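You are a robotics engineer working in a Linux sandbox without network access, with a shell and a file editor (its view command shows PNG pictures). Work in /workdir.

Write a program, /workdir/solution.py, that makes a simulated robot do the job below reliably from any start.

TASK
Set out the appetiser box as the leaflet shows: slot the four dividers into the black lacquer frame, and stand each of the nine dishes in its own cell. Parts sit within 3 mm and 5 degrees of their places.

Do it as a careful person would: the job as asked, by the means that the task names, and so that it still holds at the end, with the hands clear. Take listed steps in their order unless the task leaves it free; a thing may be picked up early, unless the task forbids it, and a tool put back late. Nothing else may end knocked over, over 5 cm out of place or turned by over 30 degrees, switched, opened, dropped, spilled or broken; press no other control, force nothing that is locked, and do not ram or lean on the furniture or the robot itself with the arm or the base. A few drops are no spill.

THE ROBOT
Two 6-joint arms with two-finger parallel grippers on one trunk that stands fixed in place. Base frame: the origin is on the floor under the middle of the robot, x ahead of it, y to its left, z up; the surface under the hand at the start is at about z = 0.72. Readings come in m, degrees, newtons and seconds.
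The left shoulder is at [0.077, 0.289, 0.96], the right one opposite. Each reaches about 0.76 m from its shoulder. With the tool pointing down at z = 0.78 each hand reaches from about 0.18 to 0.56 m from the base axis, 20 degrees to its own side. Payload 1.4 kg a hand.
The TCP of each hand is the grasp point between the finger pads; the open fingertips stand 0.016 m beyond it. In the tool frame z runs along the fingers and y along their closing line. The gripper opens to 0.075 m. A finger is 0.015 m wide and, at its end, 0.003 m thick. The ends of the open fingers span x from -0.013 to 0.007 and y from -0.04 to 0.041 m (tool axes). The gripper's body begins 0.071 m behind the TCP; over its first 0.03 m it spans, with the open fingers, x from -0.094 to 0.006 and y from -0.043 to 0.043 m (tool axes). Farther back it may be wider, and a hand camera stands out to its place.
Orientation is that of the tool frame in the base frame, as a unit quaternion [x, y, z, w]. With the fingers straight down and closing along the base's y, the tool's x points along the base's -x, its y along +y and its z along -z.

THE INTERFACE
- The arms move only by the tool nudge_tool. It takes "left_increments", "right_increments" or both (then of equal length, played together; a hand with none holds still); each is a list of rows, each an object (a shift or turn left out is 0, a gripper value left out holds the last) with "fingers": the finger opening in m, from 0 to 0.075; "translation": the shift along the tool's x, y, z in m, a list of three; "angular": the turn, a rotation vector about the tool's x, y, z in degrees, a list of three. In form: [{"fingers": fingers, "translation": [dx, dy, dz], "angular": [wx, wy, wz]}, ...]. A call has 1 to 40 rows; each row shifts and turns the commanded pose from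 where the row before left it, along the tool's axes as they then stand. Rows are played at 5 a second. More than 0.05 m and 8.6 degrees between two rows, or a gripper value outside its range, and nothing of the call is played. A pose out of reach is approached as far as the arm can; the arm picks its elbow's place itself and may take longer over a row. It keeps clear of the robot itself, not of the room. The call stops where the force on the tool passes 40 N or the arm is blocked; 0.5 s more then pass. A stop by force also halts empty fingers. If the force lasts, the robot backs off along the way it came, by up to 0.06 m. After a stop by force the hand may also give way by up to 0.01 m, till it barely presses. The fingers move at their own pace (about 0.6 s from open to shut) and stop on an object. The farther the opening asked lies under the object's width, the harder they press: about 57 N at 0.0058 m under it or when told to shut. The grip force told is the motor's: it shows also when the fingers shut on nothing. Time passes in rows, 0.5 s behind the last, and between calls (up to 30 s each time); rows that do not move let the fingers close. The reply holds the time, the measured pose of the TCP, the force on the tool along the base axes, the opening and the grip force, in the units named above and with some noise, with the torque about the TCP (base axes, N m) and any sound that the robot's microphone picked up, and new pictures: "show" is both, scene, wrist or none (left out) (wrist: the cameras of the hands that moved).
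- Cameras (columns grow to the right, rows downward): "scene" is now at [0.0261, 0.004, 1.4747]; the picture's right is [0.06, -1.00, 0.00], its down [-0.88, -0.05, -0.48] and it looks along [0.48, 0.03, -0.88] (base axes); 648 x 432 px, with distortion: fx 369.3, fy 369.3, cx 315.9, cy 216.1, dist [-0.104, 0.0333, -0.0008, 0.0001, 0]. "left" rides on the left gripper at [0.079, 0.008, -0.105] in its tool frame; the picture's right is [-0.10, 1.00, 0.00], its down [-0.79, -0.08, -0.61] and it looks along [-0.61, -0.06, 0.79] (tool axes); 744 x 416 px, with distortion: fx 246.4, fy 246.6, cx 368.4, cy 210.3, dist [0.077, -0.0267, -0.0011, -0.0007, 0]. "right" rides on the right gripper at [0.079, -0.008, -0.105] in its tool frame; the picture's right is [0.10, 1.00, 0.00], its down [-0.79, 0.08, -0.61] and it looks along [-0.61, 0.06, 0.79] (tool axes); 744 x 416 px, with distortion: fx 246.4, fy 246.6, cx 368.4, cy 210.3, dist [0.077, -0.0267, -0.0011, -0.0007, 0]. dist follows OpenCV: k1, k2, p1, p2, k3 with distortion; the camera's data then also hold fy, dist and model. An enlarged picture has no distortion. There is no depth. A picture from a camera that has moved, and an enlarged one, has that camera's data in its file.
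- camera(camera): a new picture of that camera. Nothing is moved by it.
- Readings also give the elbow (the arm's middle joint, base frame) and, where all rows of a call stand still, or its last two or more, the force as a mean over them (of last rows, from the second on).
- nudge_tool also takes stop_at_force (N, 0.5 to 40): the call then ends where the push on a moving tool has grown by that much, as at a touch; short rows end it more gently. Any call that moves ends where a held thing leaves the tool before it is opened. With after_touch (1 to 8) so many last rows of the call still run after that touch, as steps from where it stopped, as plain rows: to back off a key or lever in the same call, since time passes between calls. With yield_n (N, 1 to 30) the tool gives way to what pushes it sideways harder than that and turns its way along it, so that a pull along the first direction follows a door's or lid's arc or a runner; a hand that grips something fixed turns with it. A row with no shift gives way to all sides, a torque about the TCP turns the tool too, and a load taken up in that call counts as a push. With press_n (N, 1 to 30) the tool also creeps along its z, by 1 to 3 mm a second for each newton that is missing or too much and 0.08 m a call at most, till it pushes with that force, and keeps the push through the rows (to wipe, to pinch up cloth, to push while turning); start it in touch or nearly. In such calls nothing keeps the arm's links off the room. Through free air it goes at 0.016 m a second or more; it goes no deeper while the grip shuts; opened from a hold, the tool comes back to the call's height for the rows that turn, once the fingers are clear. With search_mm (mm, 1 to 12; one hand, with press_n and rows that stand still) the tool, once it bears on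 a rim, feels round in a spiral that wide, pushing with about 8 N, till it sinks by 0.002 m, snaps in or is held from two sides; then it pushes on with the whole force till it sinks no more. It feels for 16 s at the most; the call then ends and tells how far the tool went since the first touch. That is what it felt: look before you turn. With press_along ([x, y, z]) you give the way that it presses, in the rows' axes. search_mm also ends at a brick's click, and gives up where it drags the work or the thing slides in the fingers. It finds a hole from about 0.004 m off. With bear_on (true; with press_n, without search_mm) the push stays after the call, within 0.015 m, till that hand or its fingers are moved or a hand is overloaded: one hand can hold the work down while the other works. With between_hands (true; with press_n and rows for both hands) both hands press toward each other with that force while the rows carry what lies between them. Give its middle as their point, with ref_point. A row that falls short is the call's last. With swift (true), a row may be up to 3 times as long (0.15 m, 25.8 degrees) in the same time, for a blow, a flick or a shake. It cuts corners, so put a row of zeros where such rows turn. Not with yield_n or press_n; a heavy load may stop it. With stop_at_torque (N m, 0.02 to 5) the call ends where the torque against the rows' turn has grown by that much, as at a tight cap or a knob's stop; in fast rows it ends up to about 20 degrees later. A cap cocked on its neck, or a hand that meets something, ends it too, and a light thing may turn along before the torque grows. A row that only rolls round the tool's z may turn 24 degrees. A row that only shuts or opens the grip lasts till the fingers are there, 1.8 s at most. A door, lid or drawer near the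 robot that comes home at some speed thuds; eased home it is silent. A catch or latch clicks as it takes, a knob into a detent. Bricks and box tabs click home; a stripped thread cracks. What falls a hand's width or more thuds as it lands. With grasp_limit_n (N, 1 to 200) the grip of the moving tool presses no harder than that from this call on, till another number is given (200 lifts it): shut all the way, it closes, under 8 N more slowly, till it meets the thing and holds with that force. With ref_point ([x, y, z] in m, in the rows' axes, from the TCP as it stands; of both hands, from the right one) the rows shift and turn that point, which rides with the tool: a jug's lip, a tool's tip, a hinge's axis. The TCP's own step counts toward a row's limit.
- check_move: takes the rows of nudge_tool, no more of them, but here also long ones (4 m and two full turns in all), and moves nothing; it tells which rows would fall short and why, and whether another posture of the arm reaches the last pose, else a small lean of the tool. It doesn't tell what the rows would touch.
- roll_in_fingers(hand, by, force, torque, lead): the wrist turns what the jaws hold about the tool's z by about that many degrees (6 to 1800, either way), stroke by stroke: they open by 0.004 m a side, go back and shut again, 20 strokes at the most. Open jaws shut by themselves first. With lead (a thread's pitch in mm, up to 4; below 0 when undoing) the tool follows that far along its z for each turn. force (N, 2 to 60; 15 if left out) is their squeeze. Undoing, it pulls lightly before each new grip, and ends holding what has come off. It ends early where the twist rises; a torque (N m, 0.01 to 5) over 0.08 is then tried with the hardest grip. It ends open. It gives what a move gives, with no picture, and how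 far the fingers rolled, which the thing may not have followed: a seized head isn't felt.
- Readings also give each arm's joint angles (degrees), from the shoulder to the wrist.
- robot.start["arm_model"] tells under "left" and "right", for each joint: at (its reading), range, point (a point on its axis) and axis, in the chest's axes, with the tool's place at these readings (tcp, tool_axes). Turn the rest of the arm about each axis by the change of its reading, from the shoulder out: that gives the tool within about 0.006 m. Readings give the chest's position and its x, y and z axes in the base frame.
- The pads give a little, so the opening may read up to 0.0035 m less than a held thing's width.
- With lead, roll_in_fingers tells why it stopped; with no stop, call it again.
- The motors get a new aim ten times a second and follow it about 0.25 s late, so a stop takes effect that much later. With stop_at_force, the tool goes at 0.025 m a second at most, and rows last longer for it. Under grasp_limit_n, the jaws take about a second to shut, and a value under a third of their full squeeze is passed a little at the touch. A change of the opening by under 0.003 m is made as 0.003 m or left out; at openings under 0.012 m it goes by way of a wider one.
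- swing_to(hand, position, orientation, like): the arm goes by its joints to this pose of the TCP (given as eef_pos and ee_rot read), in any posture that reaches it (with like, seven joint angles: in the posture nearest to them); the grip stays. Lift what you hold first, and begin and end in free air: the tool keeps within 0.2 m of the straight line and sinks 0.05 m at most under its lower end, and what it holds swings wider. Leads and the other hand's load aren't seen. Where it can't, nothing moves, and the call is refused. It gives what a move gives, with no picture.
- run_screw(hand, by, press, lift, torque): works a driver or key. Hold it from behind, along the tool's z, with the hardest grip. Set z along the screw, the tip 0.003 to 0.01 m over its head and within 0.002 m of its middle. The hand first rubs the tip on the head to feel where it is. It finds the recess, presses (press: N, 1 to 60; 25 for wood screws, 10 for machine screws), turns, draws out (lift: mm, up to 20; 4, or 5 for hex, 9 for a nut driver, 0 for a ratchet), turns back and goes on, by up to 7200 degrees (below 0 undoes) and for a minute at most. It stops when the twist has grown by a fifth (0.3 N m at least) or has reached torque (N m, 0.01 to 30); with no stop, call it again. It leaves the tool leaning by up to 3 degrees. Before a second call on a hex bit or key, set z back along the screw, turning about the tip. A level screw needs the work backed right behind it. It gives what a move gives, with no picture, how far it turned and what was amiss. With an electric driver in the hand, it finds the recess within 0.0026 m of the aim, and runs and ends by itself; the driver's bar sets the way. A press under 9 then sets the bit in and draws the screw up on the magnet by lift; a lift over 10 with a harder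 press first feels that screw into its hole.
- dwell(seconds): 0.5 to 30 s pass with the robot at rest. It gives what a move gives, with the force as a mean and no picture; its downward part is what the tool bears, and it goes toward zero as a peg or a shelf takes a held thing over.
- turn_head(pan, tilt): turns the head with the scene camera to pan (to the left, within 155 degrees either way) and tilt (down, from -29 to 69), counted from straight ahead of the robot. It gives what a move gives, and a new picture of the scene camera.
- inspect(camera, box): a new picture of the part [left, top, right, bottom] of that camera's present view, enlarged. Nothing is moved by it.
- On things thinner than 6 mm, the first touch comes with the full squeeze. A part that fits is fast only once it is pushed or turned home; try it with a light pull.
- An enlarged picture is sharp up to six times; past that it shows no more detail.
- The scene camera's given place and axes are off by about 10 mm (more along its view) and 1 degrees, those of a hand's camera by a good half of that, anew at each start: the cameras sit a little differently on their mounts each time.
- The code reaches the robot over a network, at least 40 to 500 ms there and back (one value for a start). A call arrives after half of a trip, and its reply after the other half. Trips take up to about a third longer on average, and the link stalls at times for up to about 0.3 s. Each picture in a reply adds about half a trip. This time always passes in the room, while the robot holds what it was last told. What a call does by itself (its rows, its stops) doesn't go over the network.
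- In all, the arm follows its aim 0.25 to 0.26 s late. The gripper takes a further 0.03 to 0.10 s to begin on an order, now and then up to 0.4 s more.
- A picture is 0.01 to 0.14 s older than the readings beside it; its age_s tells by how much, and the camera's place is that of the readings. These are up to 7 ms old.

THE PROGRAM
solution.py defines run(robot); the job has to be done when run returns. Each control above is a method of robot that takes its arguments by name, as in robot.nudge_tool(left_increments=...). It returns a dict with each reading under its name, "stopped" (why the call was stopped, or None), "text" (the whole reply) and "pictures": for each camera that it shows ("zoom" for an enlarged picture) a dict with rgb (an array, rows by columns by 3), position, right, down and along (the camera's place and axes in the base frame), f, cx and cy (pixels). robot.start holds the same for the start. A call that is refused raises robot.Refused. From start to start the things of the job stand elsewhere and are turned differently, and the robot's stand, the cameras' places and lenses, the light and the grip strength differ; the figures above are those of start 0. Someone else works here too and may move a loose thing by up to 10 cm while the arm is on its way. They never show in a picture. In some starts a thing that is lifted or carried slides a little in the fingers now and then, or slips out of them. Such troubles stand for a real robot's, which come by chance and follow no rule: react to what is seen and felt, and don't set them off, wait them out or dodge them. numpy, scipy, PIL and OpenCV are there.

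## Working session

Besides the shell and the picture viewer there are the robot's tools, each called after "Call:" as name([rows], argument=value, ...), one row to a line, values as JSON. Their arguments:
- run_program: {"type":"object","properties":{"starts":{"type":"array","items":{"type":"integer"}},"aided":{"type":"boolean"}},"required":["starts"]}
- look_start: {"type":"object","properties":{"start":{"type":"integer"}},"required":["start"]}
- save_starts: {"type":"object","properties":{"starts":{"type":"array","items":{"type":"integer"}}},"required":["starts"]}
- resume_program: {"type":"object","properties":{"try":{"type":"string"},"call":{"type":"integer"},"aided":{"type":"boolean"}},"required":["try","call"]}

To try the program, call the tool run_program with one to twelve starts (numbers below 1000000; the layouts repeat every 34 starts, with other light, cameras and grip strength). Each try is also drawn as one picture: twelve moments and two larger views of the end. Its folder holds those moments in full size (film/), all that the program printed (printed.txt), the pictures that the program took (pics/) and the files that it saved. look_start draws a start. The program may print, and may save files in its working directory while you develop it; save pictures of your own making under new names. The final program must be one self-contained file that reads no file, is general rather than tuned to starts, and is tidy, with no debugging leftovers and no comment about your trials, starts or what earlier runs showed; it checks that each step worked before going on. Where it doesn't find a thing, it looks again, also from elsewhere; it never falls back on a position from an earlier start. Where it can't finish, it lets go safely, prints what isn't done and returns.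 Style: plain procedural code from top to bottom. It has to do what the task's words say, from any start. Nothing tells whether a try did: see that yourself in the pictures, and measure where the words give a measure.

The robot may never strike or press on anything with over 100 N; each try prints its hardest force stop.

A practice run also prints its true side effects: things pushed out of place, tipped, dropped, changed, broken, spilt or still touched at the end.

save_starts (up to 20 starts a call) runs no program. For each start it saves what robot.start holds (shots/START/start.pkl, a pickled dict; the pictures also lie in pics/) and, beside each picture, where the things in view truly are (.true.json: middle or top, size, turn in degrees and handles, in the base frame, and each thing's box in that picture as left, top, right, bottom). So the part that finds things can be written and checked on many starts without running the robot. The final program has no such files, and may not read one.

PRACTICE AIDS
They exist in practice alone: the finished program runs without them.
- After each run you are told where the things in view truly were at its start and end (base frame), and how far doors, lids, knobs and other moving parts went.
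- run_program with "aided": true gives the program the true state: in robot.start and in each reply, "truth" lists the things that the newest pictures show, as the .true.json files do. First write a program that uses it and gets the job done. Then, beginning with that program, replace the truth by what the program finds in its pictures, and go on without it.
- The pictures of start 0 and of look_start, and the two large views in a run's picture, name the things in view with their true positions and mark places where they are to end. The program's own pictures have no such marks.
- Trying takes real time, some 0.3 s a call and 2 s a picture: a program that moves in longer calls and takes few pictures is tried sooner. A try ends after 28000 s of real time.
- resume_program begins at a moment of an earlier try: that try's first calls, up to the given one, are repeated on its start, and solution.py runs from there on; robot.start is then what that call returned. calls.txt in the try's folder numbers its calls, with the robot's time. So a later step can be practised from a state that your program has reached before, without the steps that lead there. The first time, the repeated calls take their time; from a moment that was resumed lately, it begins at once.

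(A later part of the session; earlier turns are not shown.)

```bash
cd /workdir && grep -v "^ *\(#\|lag\|\[\)" runs/044_start207/log.txt | grep -v "^ *lag\|survey\|CASE" | cut -c1-260 | tail -95
```

```text
   bar [12.84  3.57 31.11  0.22 10.76  0.97] held [-0.99  0.23  2.61  0.07 -0.66 -0.09] [1, 1, 1] [-0.6, 0.2, 1.1]
   bar [ 1.6  -0.65 12.83  0.16 10.7  -0.14] held [-0.98  0.33  2.43  0.13 -0.61 -0.07] [1, 1, 0] [2.5, 2.0, 0.7]
   bar [-0.08 -0.57 12.12 -0.01  0.61 -0.29] held [-0.97  0.26  2.35  0.1  -0.89 -0.07] [1, 1, 0] [-3.0, -0.7, 0.4]
   home True [1.5 1.5] [-0.8, -0.3, 0.8]
== bar ('red', -90, -0.03667) [ 0.3679  0.009  -0.0273]
PRINT Setback: drop 1 0.63
TRUTH [('red divider', [0.365, 0.187, 0.749], -47.0, 88), ('pale divider', [0.39, 0.297, 0.735], 0.0, 8), ('red divider', [0.406, 0.005, 0.739], -93.0, 0), ('pale divider', [0.39, 0.194, 0.735], 0.0, 21)]
== bar ('red', -90, -0.03667) [ 0.3685  0.0094 -0.0265]
   strip [ 0.37    0.194  -0.7679] 0.9995687
   poses [(0.6000000238418579, [-0.7, -0.7, 0.1]), (0.3199999928474426, [0.3, 0.3, 0.9]), (0.3100000023841858, [-0.2, -0.1, 1.0])]
   across [0.4217 0.2707]
   stray 0.59908366 (array([0.3631, 0.1904, 0.7492]), array([-47.0382,   3.0015,  85.1101])) [{'name': 'red divider', 'centre': [0.406, 0.005, 0.739], 'size': [0.223, 0.005, 0.022], 'yaw': -93.0, 'tilt': 0, 'foot_top_z': [0.728, 0.75]}]
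   edge grip [0.3761 0.1764 0.7667] [-47.   3.   0.] 0.04 meet [ 0.3  -0.08  0.83] [  0.  -0. -45.] [-4.  4. 45.]
   meet [  3.81  -8.29 -63.83  -1.04  -0.22  -0.9 ] [-1.03  0.05 -0.81  2.04  1.4  -0.16]
   meet [  0.98  -0.34 -30.85  -0.03   0.3    0.14] [-0.93  0.05 -0.89  2.    1.43 -0.15]
   meet [ 0.43  0.26 -0.68 -0.12  0.1  -0.09] [-0.89  0.05 -0.93  2.02  1.46 -0.16]
   bar [10.18  7.25 35.2  -0.7   9.13  1.04] held [-1.11  0.4   5.49  0.25  0.97  0.48] [1, 1, 1] [-1.0, 0.1, 1.3]
   bar [ 5.83 -1.79 12.06  0.39 11.82 -0.19] held [-1.07  0.32  5.09  0.22  0.8   0.5 ] [1, 1, 0] [2.3, 3.0, 0.2]
   bar [ 5.38 -2.05 12.51  0.07 11.92 -0.23] held [-1.06  0.27  4.9   0.2   0.77  0.51] [1, 1, 0] [2.1, 3.4, 0.4]
   bar [ 1.19  3.39 11.86 -0.35 11.25  0.76] held [-1.04  0.27  4.54  0.2   0.67  0.51] [1, 1, 0] [1.5, 2.9, 0.2]
   bar [-0.94  3.65 12.84 -0.32  0.6   0.22] held [-1.01  0.23  4.06  0.19  0.34  0.52] [1, 1, 0] [-2.7, -0.9, 1.2]
   home True [ 1.  -0.2] [0.8, 0.8, 0.4]
== bar ('pale', 0, -0.03667) [ 0.3696  0.0088 -0.033 ]
PRINT Setback: drop 2 0.46
TRUTH [('red divider', [0.333, 0.008, 0.739], 88.0, 0), ('pale divider', [0.39, 0.297, 0.735], 0.0, 8), ('red divider', [0.406, 0.005, 0.739], -93.0, 0), ('pale divider', [0.382, 0.129, 0.731], -2.0, 1)]
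== bar ('pale', 0, -0.03667) [ 0.369   0.0081 -0.0309]
   strip [0.396 0.184 0.   ] 0.76546496
   poses [(0.3199999928474426, [-0.0, 0.3, 0.9]), (0.2800000011920929, [-0.0, -0.4, 0.9]), (0.23000000417232513, [0.0, -1.0, -0.0])]
   across [0.1564 0.1587]
   stray 0.31893492 (array([0.3968, 0.1891, 0.7286]), array([  0.4137,   0.9285, 160.7456])) [{'name': 'pale divider', 'centre': [0.382, 0.129, 0.731], 'size': [0.223, 0.005, 0.022], 'yaw': -2.0, 'tilt': 0, 'foot_top_z': [0.72, 0.742]}]
PRINT Setback: there is no room to grip the fallen divider
TRUTH [('red divider', [0.333, 0.008, 0.739], 88.0, 0), ('pale divider', [0.39, 0.297, 0.735], 0.0, 8), ('red divider', [0.406, 0.005, 0.739], -93.0, 0), ('pale divider', [0.382, 0.129, 0.731], -2.0, 0)]
== bar ('pale', 0, -0.03667) [ 0.369   0.0081 -0.0311]
   strip [0.396 0.184 0.   ] 0.7367227
   poses [(0.3199999928474426, [-0.0, 0.5, 0.9]), (0.2800000011920929, [-0.0, -0.4, 0.9]), (0.23000000417232513, [0.0, -1.0, -0.0])]
   across [0.0295 0.0289]
   stray 0.32038662 (array([0.398 , 0.1872, 0.7286]), array([  0.3484,   1.1691, -28.8988])) [{'name': 'pale divider', 'centre': [0.382, 0.129, 0.731], 'size': [0.223, 0.005, 0.022], 'yaw': -2.0, 'tilt': 0, 'foot_top_z': [0.72, 0.742]}]
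PRINT Setback: there is no room to grip the fallen divider
TRUTH [('red divider', [0.333, 0.008, 0.739], 88.0, 0), ('pale divider', [0.39, 0.297, 0.735], 0.0, 8), ('red divider', [0.406, 0.005, 0.739], -93.0, 0), ('pale divider', [0.382, 0.129, 0.731], -2.0, 0)]
== bar ('pale', 0, -0.03667) [ 0.3691  0.0081 -0.0311]
   strip [0.396 0.184 0.   ] 0.7180712
   poses [(0.3100000023841858, [-0.0, -0.3, 1.0]), (0.2800000011920929, [0.0, 0.3, 0.9]), (0.23000000417232513, [0.0, -1.0, -0.1])]
   across [0.1373 0.131 ]
   stray 0.3050903 (array([0.4095, 0.2073, 0.7284]), array([ 0.4328,  1.6057, 17.5965])) [{'name': 'pale divider', 'centre': [0.382, 0.129, 0.731], 'size': [0.223, 0.005, 0.022], 'yaw': -2.0, 'tilt': 0, 'foot_top_z': [0.72, 0.742]}]
PRINT Setback: there is no room to grip the fallen divider
TRUTH [('red divider', [0.333, 0.008, 0.739], 88.0, 0), ('pale divider', [0.39, 0.297, 0.735], 0.0, 8), ('red divider', [0.406, 0.005, 0.739], -93.0, 0), ('pale divider', [0.382, 0.129, 0.731], -2.0, 0)]
== bar ('pale', 0, -0.03667) [ 0.3691  0.0081 -0.0311]
   strip [0.396 0.184 0.   ] 0.74752975
   poses [(0.3199999928474426, [-0.0, 0.5, 0.9]), (0.30000001192092896, [-0.0, -0.3, 1.0]), (0.23000000417232513, [0.0, -1.0, -0.0])]
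   across [0.0302 0.031 ]
   stray 0.3236759 (array([0.3963, 0.187 , 0.7291]), array([  0.3395,   0.9297, 150.3205])) [{'name': 'pale divider', 'centre': [0.382, 0.129, 0.731], 'size': [0.223, 0.005, 0.022], 'yaw': -2.0, 'tilt': 0, 'foot_top_z': [0.72, 0.742]}]
PRINT Setback: there is no room to grip the fallen divider
TRUTH [('red divider', [0.333, 0.008, 0.739], 88.0, 0), ('pale divider', [0.39, 0.297, 0.735], 0.0, 8), ('red divider', [0.406, 0.005, 0.739], -93.0, 0), ('pale divider', [0.382, 0.129, 0.731], -2.0, 0)]
== bar ('pale', 0, -0.03667) [ 0.3691  0.0081 -0.0311]
   strip [0.398 0.184 0.   ] 0.73764735
   poses [(0.3199999928474426, [-0.0, -0.3, 1.0]), (0.23999999463558197, [0.0, 0.3, 0.9]), (0.23000000417232513, [0.0, -1.0, -0.0])]
   across [0.1406 0.1355]
   stray 0.31774187 (array([0.416 , 0.2074, 0.728 ]), array([ 0.4137,  0.7423, 17.5919])) [{'name': 'pale divider', 'centre': [0.382, 0.129, 0.731], 'size': [0.223, 0.005, 0.022], 'yaw': -2.0, 'tilt': 0, 'foot_top_z': [0.72, 0.742]}]
PRINT Setback: there is no room to grip the fallen divider
TRUTH [('red divider', [0.333, 0.008, 0.739], 88.0, 0), ('pale divider', [0.39, 0.297, 0.735], 0.0, 8), ('red divider', [0.406, 0.005, 0.739], -93.0, 0), ('pale divider', [0.382, 0.129, 0.731], -2.0, 0)]
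== bar ('pale', 0, -0.03667) [ 0.3691  0.0081 -0.0311]
   strip [0.396 0.184 0.   ] 0.75799185
   poses [(0.3199999928474426, [-0.0, 0.5, 0.9]), (0.2800000011920929, [-0.0, -0.4, 0.9]), (0.23999999463558197, [0.0, -1.0, 0.0])]
   across [0.0339 0.0336]
   stray 0.32465145 (array([0.397 , 0.1872, 0.7286]), array([  0.3651,   1.1086, -28.4109])) [{'name': 'pale divider', 'centre': [0.382, 0.129, 0.731], 'size': [0.223, 0.005, 0.022], 'yaw': -2.0, 'tilt': 0, 'foot_top_z': [0.72, 0.742]}]
PRINT Setback: there is no room to grip the fallen divider
TRUTH [('red divider', [0.333, 0.008, 0.739], 88.0, 0), ('pale divider', [0.39, 0.297, 0.735], 0.0, 8), ('red divider', [0.406, 0.005, 0.739], -93.0, 0), ('pale divider', [0.382, 0.129, 0.731], -2.0, 0)]
== bar ('pale', 0, -0.03667) [ 0.3691  0.0081 -0.0311]
   strip [0.4   0.184 0.   ] 0.73817694
   poses [(0.23999999463558197, [-0.0, -0.3, 1.0]), (0.23999999463558197, [-0.0, -1.0, 0.0]), (0.20999999344348907, [0.1, 0.3, 0.9])]
   across [0.1262 0.1164]
   stray 0.2412891 (array([0.4099, 0.2075, 0.727 ]), array([ 0.0186,  2.6324, 17.1814])) [{'name': 'pale divider', 'centre': [0.382, 0.129, 0.731], 'size': [0.223, 0.005, 0.022], 'yaw': -2.0, 'tilt': 0, 'foot_top_z': [0.72, 0.742]}]
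   bar [ 3.46 -3.76 32.81  0.02  8.5  -0.97] held [-0.02 -0.04 -4.06 -0.02  0.03 -0.05] [1, 1, 1] [-0.3, 0.9, 1.8]
   bar [ 2.48 -0.58 10.05  0.01 10.79 -0.11] held [-0.37 -0.15 -2.3  -0.08 -0.05 -0.04] [1, 1, 0] [2.8, -2.1, -0.4]
   bar [ 0.28 -0.45 12.52  0.08  0.63 -0.08] held [-0.41 -0.33 -2.36 -0.16 -0.01 -0.06] [1, 1, 0] [-0.8, 3.0, 1.5]
   home True [-0.3  0.7] [-1.9, 2.2, 1.5]
== bar ('pale', 0, 0.03667) [ 0.3697  0.0047 -0.0292]
PRINT Setback: no pale divider is to be seen in the rack
TRUTH [('red divider', [0.333, 0.008, 0.739], 87.0, 0), ('pale divider', [0.367, -0.03, 0.739], -3.0, 0), ('red divider', [0.406, 0.005, 0.739], -92.0, 0), ('pale divider', [0.382, 0.129, 0.731], -2.0, 0)]
== bar ('pale', 0, 0.03667) [ 0.3694  0.0041 -0.0298]
   strip [ 0.374  -0.032  -0.0349] 0.9076662
   poses [(0.5299999713897705, [-0.0, -0.4, 0.9]), (0.33000001311302185, [-0.0, -1.0, 0.0]), (0.33000001311302185, [0.1, 0.3, 0.9])]
   across [0.2195 0.2247]
   stray 0.5339863 (array([ 0.369 , -0.0262,  0.7472]), array([  -1.8084,    1.0904, -156.5535])) [{'name': 'pale divider', 'centre': [0.382, 0.129, 0.731], 'size': [0.223, 0.005, 0.022], 'yaw': -2.0, 'tilt': 0, 'foot_top_z': [0.72, 0.742]}]
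PRINT Setback: drop 3 0.39
TRUTH [('red divider', [0.333, 0.007, 0.739], 88.0, 0), ('pale divider', [0.367, -0.032, 0.802], -2.0, 0), ('red divider', [0.406, 0.004, 0.739], -92.0, 0), ('pale divider', [0.382, 0.129, 0.731], -2.0, 0)]
PRINT Setback: the left hand fell short of its goal
TRUTH [('red divider', [0.333, 0.007, 0.739], 88.0, 0), ('pale divider', [0.364, -0.055, 0.804], -2.0, 3), ('red divider', [0.406, 0.004, 0.739], -92.0, 0), ('pale divider', [0.382, 0.129, 0.731], -2.0, 0)]
== bar ('pale', 0, 0.03667) [ 0.3689  0.0048 -0.0282]
   bar [ 7.1  -1.32 28.26  0.33  8.55 -0.88] held [-0.48  0.16 -0.66  0.13  0.93 -0.06] [1, 1, 1] [-0.2, -0.2, -0.3]
   bar [ 1.23  1.06 12.4  -0.5  10.26  0.71] held [-0.49  0.05 -0.56  0.07  0.97 -0.09] [1, 1, 0] [0.0, -1.7, -0.1]
   bar [-0.2   1.17  9.72 -0.45  0.6  -0.03] held [-0.5   0.   -0.27  0.04  0.82 -0.1 ] [1, 1, 0] [2.5, 2.5, -1.3]
   home True [-0.   0.1] [0.0, -0.1, -0.2]
PRINT The four dividers are in and the nine dishes stand in their cells.
TRUTH [('red divider', [0.333, 0.007, 0.739], 88.0, 0), ('pale divider', [0.37, 0.042, 0.739], -2.0, 0), ('red divider', [0.406, 0.004, 0.739], -92.0, 0), ('pale divider', [0.382, 0.129, 0.731], -2.0, 0)]
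```

View /workdir/runs/044_start207/film.png

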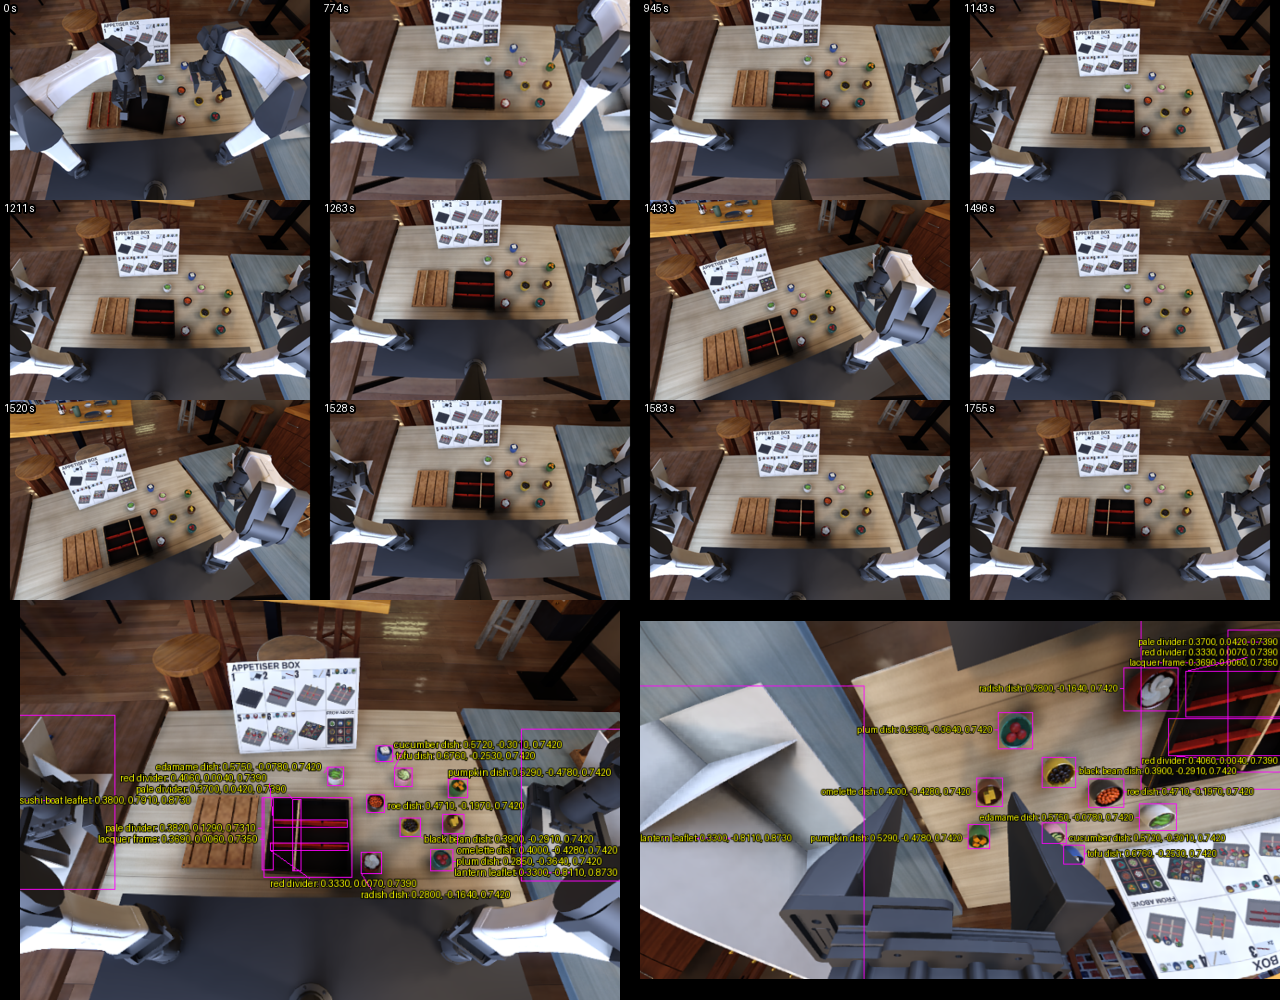

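```bash
cd /workdir && grep -v "^ *\(#\|lag\|\[\)" runs/044_start213/log.txt | grep -v "^ *lag\|survey\|CASE\|poses\|TRUTH" | cut -c1-150 | sed -n '4,75p'
```

```text
== bar ('red', -90, 0.03667) [ 0.3704 -0.0282 -0.0179]
PRINT Setback: drop 0 0.61
== bar ('red', -90, 0.03667) [ 0.3732 -0.0279 -0.012 ]
   strip [ 0.466   0.07   -0.5585] 0.9999435
   across [0.4457 0.2652]
   stray 0.6261734 (array([0.455 , 0.0692, 0.7512]), array([-33.3448,  -0.079 ,  88.6576])) [{'name': 'red divider', 'centre': [0.458, 0.053, 0.752], 
   edge grip [0.4682 0.0606 0.7671] [-33.  15.   0.] 0.04 meet [ 0.3  -0.08  0.83] [ 11.  11. -46.] [-4.  4. 45.]
   meet [  5.04  -5.49 -67.02   0.93  -0.33  -0.4 ] [-1.48  0.03 -0.51  0.28  0.69 -0.2 ]
   meet [  0.2   -1.28 -31.29  -0.06   0.11   0.31] [-1.36  0.03 -0.74  0.26  0.6  -0.21]
   meet [ 1.7  -0.3  -1.24 -0.02  0.54  0.12] [-1.4   0.04 -0.76  0.26  0.64 -0.14]
   bar [12.07 -3.33 38.22  0.08 11.06 -0.66] held [-0.94  0.51  0.76  0.23 -0.6  -0.09] [1, 1, 1] [0.5, -0.4, 0.7]
   bar [ 8.38 -0.48  7.13  0.25 11.01 -0.02] held [-1.97  0.78  5.    0.36  0.17 -0.09] [1, 1, 0] [1.3, 3.3, 0.2]
   bar [ 7.6  -2.46 12.55  0.3  12.32 -0.38] held [-2.02  0.85  5.2   0.39  0.2  -0.08] [1, 1, 0] [2.1, 3.6, 0.8]
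   bar [ 7.53 -2.53 11.65  0.29 12.38 -0.53] held [-2.04  0.88  5.37  0.4   0.15 -0.08] [1, 1, 0] [2.8, 3.2, 0.4]
   bar [ 7.54 -1.99 12.    0.34 12.3  -0.86] held [-2.06  0.88  5.56  0.4   0.12 -0.08] [1, 1, 0] [2.3, 3.0, -0.4]
   bar [ 7.34 -1.77 36.56  0.39 10.06 -0.4 ] held [-0.99  0.93  4.27  0.49 -0.32 -0.14] [1, 1, 1] [0.0, -0.8, 1.6]
   bar [ 7.22 -0.75  9.8   0.18 11.21 -0.14] held [-1.29  0.97  5.44  0.5   0.08 -0.14] [1, 1, 0] [2.9, 3.4, 0.2]
   bar [ 6.9  -3.66 11.8   0.18 12.35 -0.57] held [-1.32  1.04  5.54  0.52  0.15 -0.13] [1, 1, 0] [3.1, 3.5, 1.6]
   bar [ 7.01 -1.6  12.06  0.07 12.41 -0.4 ] held [-1.33  1.09  5.52  0.54  0.15 -0.13] [1, 1, 0] [2.4, 3.1, -0.2]
   bar [ 7.04 -1.93 11.02  0.26 12.46 -0.67] held [-1.34  1.1   5.54  0.54  0.19 -0.13] [1, 1, 0] [2.7, 3.5, 1.0]
   bar [ 8.21  0.08 37.63 -0.12 10.18 -0.21] held [-1.15  1.08  5.11  0.64 -0.21 -0.16] [1, 1, 1] [0.2, -0.2, 0.8]
   bar [ 6.52 -0.76 11.44  0.31 11.32  0.02] held [-1.31  1.17  5.7   0.66  0.06 -0.15] [1, 1, 0] [2.5, 2.8, 0.0]
   bar [ 6.64 -2.83 12.1  -0.09 12.1  -0.17] held [-1.29  1.18  5.55  0.67  0.01 -0.15] [1, 1, 0] [3.4, 4.1, 0.3]
   bar [ 6.97 -1.97 12.2   0.11 12.18 -0.37] held [-1.3   1.2   5.59  0.67  0.17 -0.15] [1, 1, 0] [2.8, 3.5, -0.2]
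   bar [ 6.78 -2.6  12.08  0.32 12.24 -0.7 ] held [-1.3   1.2   5.56  0.67  0.07 -0.15] [1, 1, 0] [2.0, 3.9, 0.8]
   bar [ 8.82 -0.47 35.72 -0.28 10.05 -0.57] held [-1.83  1.13  6.68  0.78 -0.1  -0.14] [1, 1, 1] [-0.4, -0.5, 1.4]
   bar [ 7.1  -0.95 11.58  0.31 11.8  -0.22] held [-1.64  1.1   5.75  0.77  0.02 -0.14] [1, 1, 0] [2.3, 3.4, 1.0]
   bar [ 7.22 -3.3  12.21  0.08 11.97 -0.35] held [-1.65  1.11  5.77  0.78  0.09 -0.14] [1, 1, 0] [3.2, 2.1, 0.2]
   bar [ 7.27 -1.97 11.82  0.01 12.17 -0.47] held [-1.64  1.14  5.61  0.78  0.13 -0.14] [1, 1, 0] [2.6, 3.9, 0.7]
   bar [ 6.78 -1.47 11.93  0.17 12.2  -0.59] held [-1.64  1.15  5.5   0.79  0.16 -0.14] [1, 1, 0] [2.0, 2.6, 0.3]
PRINT Setback: the red divider won't go into its grooves
== bar ('red', -90, 0.03667) [ 0.3713 -0.0253 -0.011 ]
   bar [ 5.5  -0.22 35.95 -0.34  9.43 -0.87] held [-1.68  1.25  5.72  0.81 -0.04 -0.27] [1, 1, 1] [-0.3, -0.3, 1.4]
   bar [ 7.28 -0.92 11.45 -0.03 11.68 -0.05] held [-1.65  1.24  5.48  0.8   0.14 -0.27] [1, 1, 0] [3.0, 4.2, -0.5]
   bar [ 6.52 -2.25 12.7   0.15 12.11 -0.23] held [-1.65  1.26  5.4   0.81  0.26 -0.27] [1, 1, 0] [2.4, 3.9, 0.1]
   bar [ 2.92 -3.34 11.76  0.41 11.34 -0.66] held [-1.65  1.26  5.42  0.81  0.2  -0.27] [1, 1, 0] [3.9, 4.4, 0.0]
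   bar [ 2.74 -2.24 11.61  0.55 11.3  -0.95] held [-1.64  1.23  5.52  0.8   0.22 -0.27] [1, 1, 0] [2.9, 2.2, -0.1]
   bar [ 2.49  2.1  13.42  0.99  2.84 -0.43] held [-1.62  0.99 -0.76  0.79 -2.56 -0.32] [1, 1, 0] [-1.8, -2.2, 2.4]
   bar [ 2.09  2.02 11.86 -0.04  1.9  -0.48] held [-1.61  0.8  -1.84  0.79 -3.12 -0.34] [1, 1, 0] [-2.5, 0.7, 0.4]
   bar [ 4.1  -0.01 11.14  0.33  1.68 -0.72] held [-1.61  0.72 -2.08  0.8  -3.37 -0.35] [1, 1, 0] [-2.2, -0.4, -0.7]
   home True [1.8 2.7] [-0.5, 0.1, 0.4]
== bar ('red', -90, -0.03667) [ 0.3717 -0.0273 -0.0184]
PRINT Setback: drop 1 0.10
== bar ('red', -90, -0.03667) [ 0.3717 -0.0277 -0.0182]
   strip [0.476  0.332  0.0349] 0.97315466
   across [0.4295 0.3459]
   stray 0.5859224 (array([0.4757, 0.3239, 0.7349]), array([  1.9445,  -1.2834, -20.2446])) [{'name': 'red divider', 'centre': [0.408, -0.049, 0.739],
   bar [ 7.34 -0.24 38.6   0.49  9.66  0.3 ] held [ 1.1   0.02 -1.38 -0.04  0.03 -0.04] [1, 1, 1] [0.3, 0.2, 1.2]
   bar [ 2.49 -0.51  8.92 -0.11  9.55  0.35] held [ 1.1  -0.14  3.12 -0.08  1.34 -0.06] [1, 1, 0] [-2.2, -0.1, 0.4]
   bar [ 0.46 -0.12 15.3  -0.09  2.08 -0.59] held [ 1.11 -0.11 -2.49 -0.08  0.37 -0.06] [1, 1, 0] [2.5, -3.3, -1.2]
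   bar [ 0.25 -0.11 10.4  -0.16  1.39 -0.82] held [ 1.11 -0.09 -2.94 -0.08  0.16 -0.06] [1, 1, 0] [0.6, -3.8, -0.7]
   home True [-1.2  2.5] [-0.8, 1.0, 0.6]
== bar ('pale', 0, -0.03667) [ 0.3718 -0.0278 -0.0184]
PRINT Setback: drop 2 0.76
== bar ('pale', 0, -0.03667) [ 0.3718 -0.0277 -0.0182]
   strip [0.414 0.042 0.   ] 0.85477996
   across [0.2269 0.1871]
   stray 0.56990457 (array([0.4198, 0.038 , 0.7593]), array([ 0.0051,  0.8767, -1.2835])) [{'name': 'pale divider', 'centre': [0.421, 0.019, 0.761], '
   bar [ 7.02  0.62 38.75 -0.48  8.91  0.04] held [ 0.87 -0.02 -3.62 -0.13  0.9  -0.06] [1, 1, 1] [-0.1, 0.3, 0.5]
   bar [ 1.84 -0.3  10.9  -0.08 10.7  -0.05] held [ 0.89 -0.03 -3.55 -0.13  0.89 -0.06] [1, 1, 0] [3.1, -3.0, -0.3]
   bar [-0.47 -0.69 12.94  0.23  0.45  0.14] held [ 0.89 -0.15 -3.7  -0.18  0.88 -0.08] [1, 1, 0] [-0.2, 3.1, -0.2]
   home True [-0.2  0.5] [-1.5, 1.5, 1.3]
== bar ('pale', 0, 0.03667) [ 0.3718 -0.0276 -0.0184]
PRINT Setback: drop 3 0.10
== bar ('pale', 0, 0.03667) [ 0.372  -0.0277 -0.0185]
   strip [0.468  0.278  0.0698] 0.21001315
   bar [ 4.67 -3.71 35.43 -0.37  9.11 -0.68] held [ 0.74 -0.06  0.79 -0.07  0.33  0.02] [1, 1, 1] [0.3, 0.3, 1.1]
   bar [ 1.12  0.08 11.75 -0.35 11.09  0.1 ] held [ 0.77 -0.13  0.68 -0.1   0.17  0.01] [1, 1, 0] [1.7, -1.3, -0.5]
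   bar [-0.42  0.01 12.83  0.11  0.84 -0.55] held [ 0.77 -0.14  0.66 -0.1   0.09  0.01] [1, 1, 0] [0.5, 1.4, 1.2]
   home True [-0.1  0.3] [-1.4, 1.2, 0.0]
PRINT The four dividers are in and the nine dishes stand in their cells.
```

```bash
cd /workdir && grep -n "meet \[" runs/044_start213/log.txt | tail -1; awk '/meet \[  1.7/{f=1} f' runs/044_start213/log.txt | grep -v "^ *lag" | cut -c1-170 | head -60
```

```text
205:   meet [ 1.7  -0.3  -1.24 -0.02  0.54  0.12] [-1.4   0.04 -0.76  0.26  0.64 -0.14]
```

```bash
cd /workdir && sed -n '205,275p' runs/044_start213/log.txt | grep -v "^ *lag" | cut -c1-150
```

```text
   meet [ 1.7  -0.3  -1.24 -0.02  0.54  0.12] [-1.4   0.04 -0.76  0.26  0.64 -0.14]
      #144 247.7s r ['hand_over', 'take_flat_bar'] 1 p=[0.3517, -0.1044, 0.842] w=0.0304 g=0.1 F=[0.3, -0.1, 0.5]  
      #145 248.9s r ['grip', 'close_on_bar'] 1 p=[0.3517, -0.1044, 0.8412] w=0.0041 g=59.2 F=[-1.0, 0.4, 0.6]  
      #146 250.1s l ['grip', 'hand_over'] 1 p=[0.4189, -0.0902, 0.8638] w=0.0447 g=0.1 F=[0.3, 0.8, -1.5]  
      #147 251.9s l ['hand_over', 'take_flat_bar'] 5 p=[0.4084, -0.0567, 0.8967] w=0.0447 g=0.0 F=[0.6, -0.7, -0.9]  
      #148 252.9s l ['travel', 'park'] 1 p=[0.4089, -0.0565, 0.8971] w=0.0447 g=0.1 F=[-2.1, 0.8, -0.5]  
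      #149 256.3s l ['travel', 'park'] 13 p=[0.2366, 0.4396, 0.997] w=0.0748 g=0.0 F=[-1.4, -1.3, -0.9]  
      #150 257.2s l ['travel', 'watch_frame'] 1 p=[0.2369, 0.4396, 0.9968] w=0.0748 g=0.0 F=[-0.5, 0.6, -0.4]  
      #151 261.9s l ['travel', 'watch_frame'] 19 p=[0.2705, 0.1703, 0.9499] w=0.0748 g=0.1 F=[0.1, 0.9, 0.3]  
   [22] frame_l found=337 share=0.84 surprise=2.8/2.3
      #153 268.2s r ['steer_bar', 'insert_bar'] 24 p=[0.4059, -0.1, 0.7924] w=0.0041 g=58.7 F=[0.5, -0.4, 0.7]  
   [23] frame_r found=262 share=0.66 surprise=1.6/1.3
   [24] frame_l found=300 share=0.77 surprise=1.0/0.8
   [25] held_bar_l found=190 share=0.82 surprise=6.3/2.0
   [26] held_bar_r found=99 share=0.97 surprise=6.5/2.8
   bar [12.07 -3.33 38.22  0.08 11.06 -0.66] held [-0.94  0.51  0.76  0.23 -0.6  -0.09] [1, 1, 1] [0.5, -0.4, 0.7]
      #157 273.0s r ['steer_bar', 'insert_bar'] 6 p=[0.4019, -0.1012, 0.7667] w=0.0041 g=58.6 F=[-3.0, -1.4, 0.2]  
      #158 281.4s r ['steer_bar', 'feel_in'] 38 p=[0.4039, -0.1081, 0.7667] w=0.0041 g=59.0 F=[1.3, 3.3, 0.2]  
   [27] frame_r found=275 share=0.69 surprise=2.0/1.9
   [28] frame_l found=314 share=0.81 surprise=0.5/0.4
   [29] held_bar_l found=72 share=0.89 surprise=1.7/1.0
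   [30] held_bar_r found=26 share=1.00 surprise=0.5/0.3
   bar [ 8.38 -0.48  7.13  0.25 11.01 -0.02] held [-1.97  0.78  5.    0.36  0.17 -0.09] [1, 1, 0] [1.3, 3.3, 0.2]
      #162 285.2s r ['steer_bar', 'insert_bar'] 3 p=[0.4035, -0.1062, 0.7702] w=0.0041 g=59.1 F=[-0.2, -0.5, 1.2]  
      #163 293.6s r ['steer_bar', 'feel_in'] 38 p=[0.4055, -0.1102, 0.7729] w=0.0041 g=59.4 F=[2.1, 3.6, 0.8]  
   [31] frame_r found=284 share=0.68 surprise=0.9/0.9
   [32] frame_l found=317 share=0.82 surprise=0.5/0.4
   [33] held_bar_l found=71 share=0.88 surprise=0.4/0.1
   [34] held_bar_r found=26 share=1.00 surprise=0.7/0.4
   bar [ 7.6  -2.46 12.55  0.3  12.32 -0.38] held [-2.02  0.85  5.2   0.39  0.2  -0.08] [1, 1, 0] [2.1, 3.6, 0.8]
      #167 297.5s r ['steer_bar', 'insert_bar'] 4 p=[0.4026, -0.1052, 0.7723] w=0.0041 g=58.8 F=[-2.9, -1.9, 0.6]  
      #168 305.9s r ['steer_bar', 'feel_in'] 38 p=[0.4053, -0.1102, 0.7721] w=0.0041 g=59.4 F=[2.8, 3.2, 0.4]  
   [35] frame_r found=275 share=0.66 surprise=0.8/0.7
   [36] frame_l found=316 share=0.81 surprise=0.4/0.4
   [37] held_bar_l found=71 share=0.88 surprise=0.4/0.1
   [38] held_bar_r found=26 share=1.00 surprise=0.3/0.2
   bar [ 7.53 -2.53 11.65  0.29 12.38 -0.53] held [-2.04  0.88  5.37  0.4   0.15 -0.08] [1, 1, 0] [2.8, 3.2, 0.4]
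      #172 309.8s r ['steer_bar', 'insert_bar'] 4 p=[0.4014, -0.1049, 0.7728] w=0.0041 g=59.1 F=[-2.0, -1.9, 0.4]  
      #173 318.3s r ['steer_bar', 'feel_in'] 38 p=[0.4043, -0.1103, 0.7725] w=0.0041 g=58.8 F=[2.3, 3.0, -0.4]  
   [39] frame_r found=281 share=0.67 surprise=0.7/0.6
   [40] frame_l found=308 share=0.80 surprise=0.5/0.4
   [41] held_bar_l found=72 share=0.88 surprise=0.3/0.1
   [42] held_bar_r found=26 share=1.00 surprise=0.1/0.1
   bar [ 7.54 -1.99 12.    0.34 12.3  -0.86] held [-2.06  0.88  5.56  0.4   0.12 -0.08] [1, 1, 0] [2.3, 3.0, -0.4]
      #177 322.9s r ['set_bar', 'do_job'] 8 p=[0.4054, -0.1107, 0.8053] w=0.0041 g=59.0 F=[0.7, 0.1, -0.1]  
      #178 324.1s r ['steer_bar', 'insert_bar'] 2 p=[0.4039, -0.1056, 0.7938] w=0.0041 g=59.0 F=[0.0, -0.8, 1.6]  
   [43] frame_r found=262 share=0.65 surprise=1.9/1.8
   [44] frame_l found=304 share=0.77 surprise=1.0/0.3
   [45] held_bar_l found=181 share=0.79 surprise=4.5/1.1
   [46] held_bar_r found=89 share=0.87 surprise=5.4/1.3
   bar [ 7.34 -1.77 36.56  0.39 10.06 -0.4 ] held [-0.99  0.93  4.27  0.49 -0.32 -0.14] [1, 1, 1] [0.0, -0.8, 1.6]
      #182 328.5s r ['steer_bar', 'insert_bar'] 6 p=[0.4025, -0.1044, 0.7718] w=0.0041 g=59.1 F=[1.8, 0.5, 0.3]  
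```

```bash
cd /workdir && python3 -c "
import cv2,numpy as np,glob
fs=[sorted(glob.glob(f'runs/044_start213/{p}*'))[0] for p in ('d035_frame_r0','d035_frame_r1','d036','d038_held_bar_r0')]
ims=[cv2.resize(cv2.imread(f),(744,416)) for f in fs]
cv2.imwrite('tmp/a.png',np.vstack([np.hstack(ims[:2]),np.hstack(ims[2:])]))"
```

```text
(no output)
```

View /workdir/tmp/a.png

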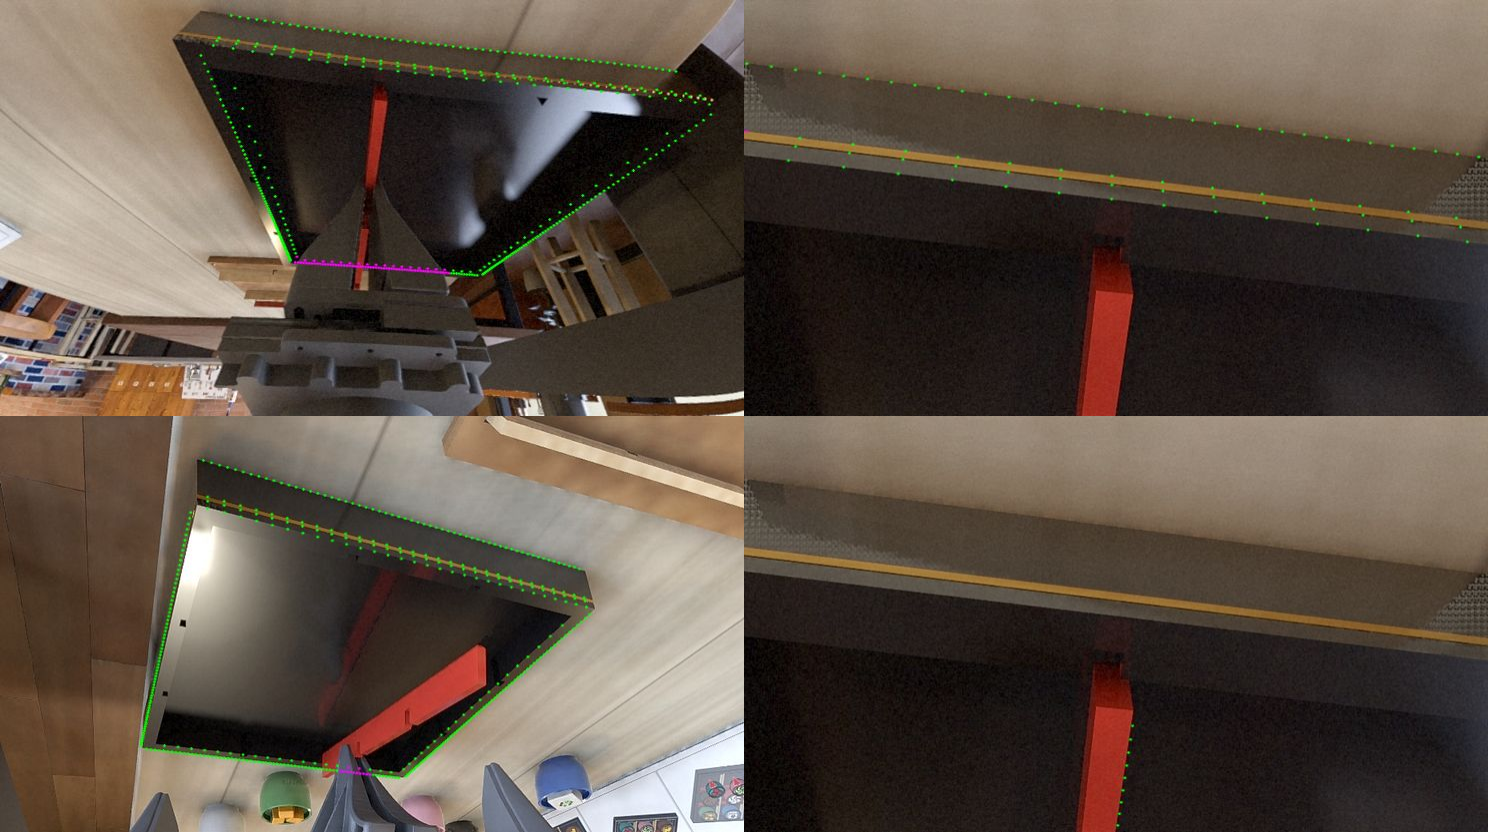

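```bash
cd /workdir && python3 - <<'E'
import re,glob
for f in ['runs/044_start213/log.txt','runs/044_start207/log.txt']:
    L=open(f).read().split('\n'); out=[]
    for i,l in enumerate(L):
        if "feel_in'] 38" in l:
            lag=L[i+1].strip(); b=next((x for x in L[i+1:i+12] if x.startswith(('   bar','   home'))),'')
            if b.startswith('   bar') and float(re.findall(r'[-\d.]+',b)[4])>6: print(l.split()[0],l.split()[2],lag,l.split('F=')[1],b[:48])
E
```

```text
#158 r lag [ 2.34  6.16 -0.12] [1.3, 3.3, 0.2]      bar [ 8.38 -0.48  7.13  0.25 11.01 -0.02] hel
#163 r lag [2.66 8.27 0.83] [2.1, 3.6, 0.8]      bar [ 7.6  -2.46 12.55  0.3  12.32 -0.38] hel
#168 r lag [ 3.77  8.84 -0.03] [2.8, 3.2, 0.4]      bar [ 7.53 -2.53 11.65  0.29 12.38 -0.53] hel
#173 r lag [4.17 8.61 0.23] [2.3, 3.0, -0.4]      bar [ 7.54 -1.99 12.    0.34 12.3  -0.86] hel
#183 r lag [ 2.14  6.3  -0.41] [2.9, 3.4, 0.2]      bar [ 7.22 -0.75  9.8   0.18 11.21 -0.14] hel
#188 r lag [3.91 7.72 0.05] [3.1, 3.5, 1.6]      bar [ 6.9  -3.66 11.8   0.18 12.35 -0.57] hel
#193 r lag [3.73 8.15 0.22] [2.4, 3.1, -0.2]      bar [ 7.01 -1.6  12.06  0.07 12.41 -0.4 ] hel
#198 r lag [ 4.64  8.17 -0.44] [2.7, 3.5, 1.0]      bar [ 7.04 -1.93 11.02  0.26 12.46 -0.67] hel
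#208 r lag [2.25 6.22 0.37] [2.5, 2.8, 0.0]      bar [ 6.52 -0.76 11.44  0.31 11.32  0.02] hel
#213 r lag [3.68 7.7  0.2 ] [3.4, 4.1, 0.3]      bar [ 6.64 -2.83 12.1  -0.09 12.1  -0.17] hel
#218 r lag [3.68 8.02 0.46] [2.8, 3.5, -0.2]      bar [ 6.97 -1.97 12.2   0.11 12.18 -0.37] hel
#223 r lag [4.7  7.9  0.14] [2.0, 3.9, 0.8]      bar [ 6.78 -2.6  12.08  0.32 12.24 -0.7 ] hel
#233 r lag [ 2.34  6.77 -0.24] [2.3, 3.4, 1.0]      bar [ 7.1  -0.95 11.58  0.31 11.8  -0.22] hel
#238 r lag [3.82 8.41 0.33] [3.2, 2.1, 0.2]      bar [ 7.22 -3.3  12.21  0.08 11.97 -0.35] hel
#243 r lag [ 4.31  8.16 -0.36] [2.6, 3.9, 0.7]      bar [ 7.27 -1.97 11.82  0.01 12.17 -0.47] hel
#248 r lag [4.35 8.45 0.14] [2.0, 2.6, 0.3]      bar [ 6.78 -1.47 11.93  0.17 12.2  -0.59] hel
#270 r lag [ 2.18  6.56 -0.3 ] [3.0, 4.2, -0.5]      bar [ 7.28 -0.92 11.45 -0.03 11.68 -0.05] hel
#275 r lag [2.97 7.62 0.82] [2.4, 3.9, 0.1]      bar [ 6.52 -2.25 12.7   0.15 12.11 -0.23] hel
#280 r lag [ 4.29  5.07 -0.6 ] [3.9, 4.4, 0.0]      bar [ 2.92 -3.34 11.76  0.41 11.34 -0.66] hel
#285 r lag [ 3.77  5.89 -0.93] [2.9, 2.2, -0.1]      bar [ 2.74 -2.24 11.61  0.55 11.3  -0.95] hel
#362 l lag [ 0.55 -2.98  0.53] [-2.2, -0.1, 0.4]      bar [ 2.49 -0.51  8.92 -0.11  9.55  0.35] hel
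#451 l lag [ 2.69 -1.4  -0.5 ] [3.1, -3.0, -0.3]      bar [ 1.84 -0.3  10.9  -0.08 10.7  -0.05] hel
#512 l lag [ 3.07 -0.7   0.09] [1.7, -1.3, -0.5]      bar [ 1.12  0.08 11.75 -0.35 11.09  0.1 ] hel
#128 r lag [1.78 2.83 0.12] [2.5, 2.0, 0.7]      bar [ 1.6  -0.65 12.83  0.16 10.7  -0.14] hel
#246 r lag [3.03 6.76 0.93] [2.3, 3.0, 0.2]      bar [ 5.83 -1.79 12.06  0.39 11.82 -0.19] hel
#251 r lag [3.04 7.06 0.74] [2.1, 3.4, 0.4]      bar [ 5.38 -2.05 12.51  0.07 11.92 -0.23] hel
#256 r lag [-0.36  3.87 -0.38] [1.5, 2.9, 0.2]      bar [ 1.19  3.39 11.86 -0.35 11.25  0.76] hel
#667 l lag [ 2.57 -1.91  0.29] [2.8, -2.1, -0.4]      bar [ 2.48 -0.58 10.05  0.01 10.79 -0.11] hel
#802 r lag [2.25 1.63 0.24] [0.0, -1.7, -0.1]      bar [ 1.23  1.06 12.4  -0.5  10.26  0.71] hel
```

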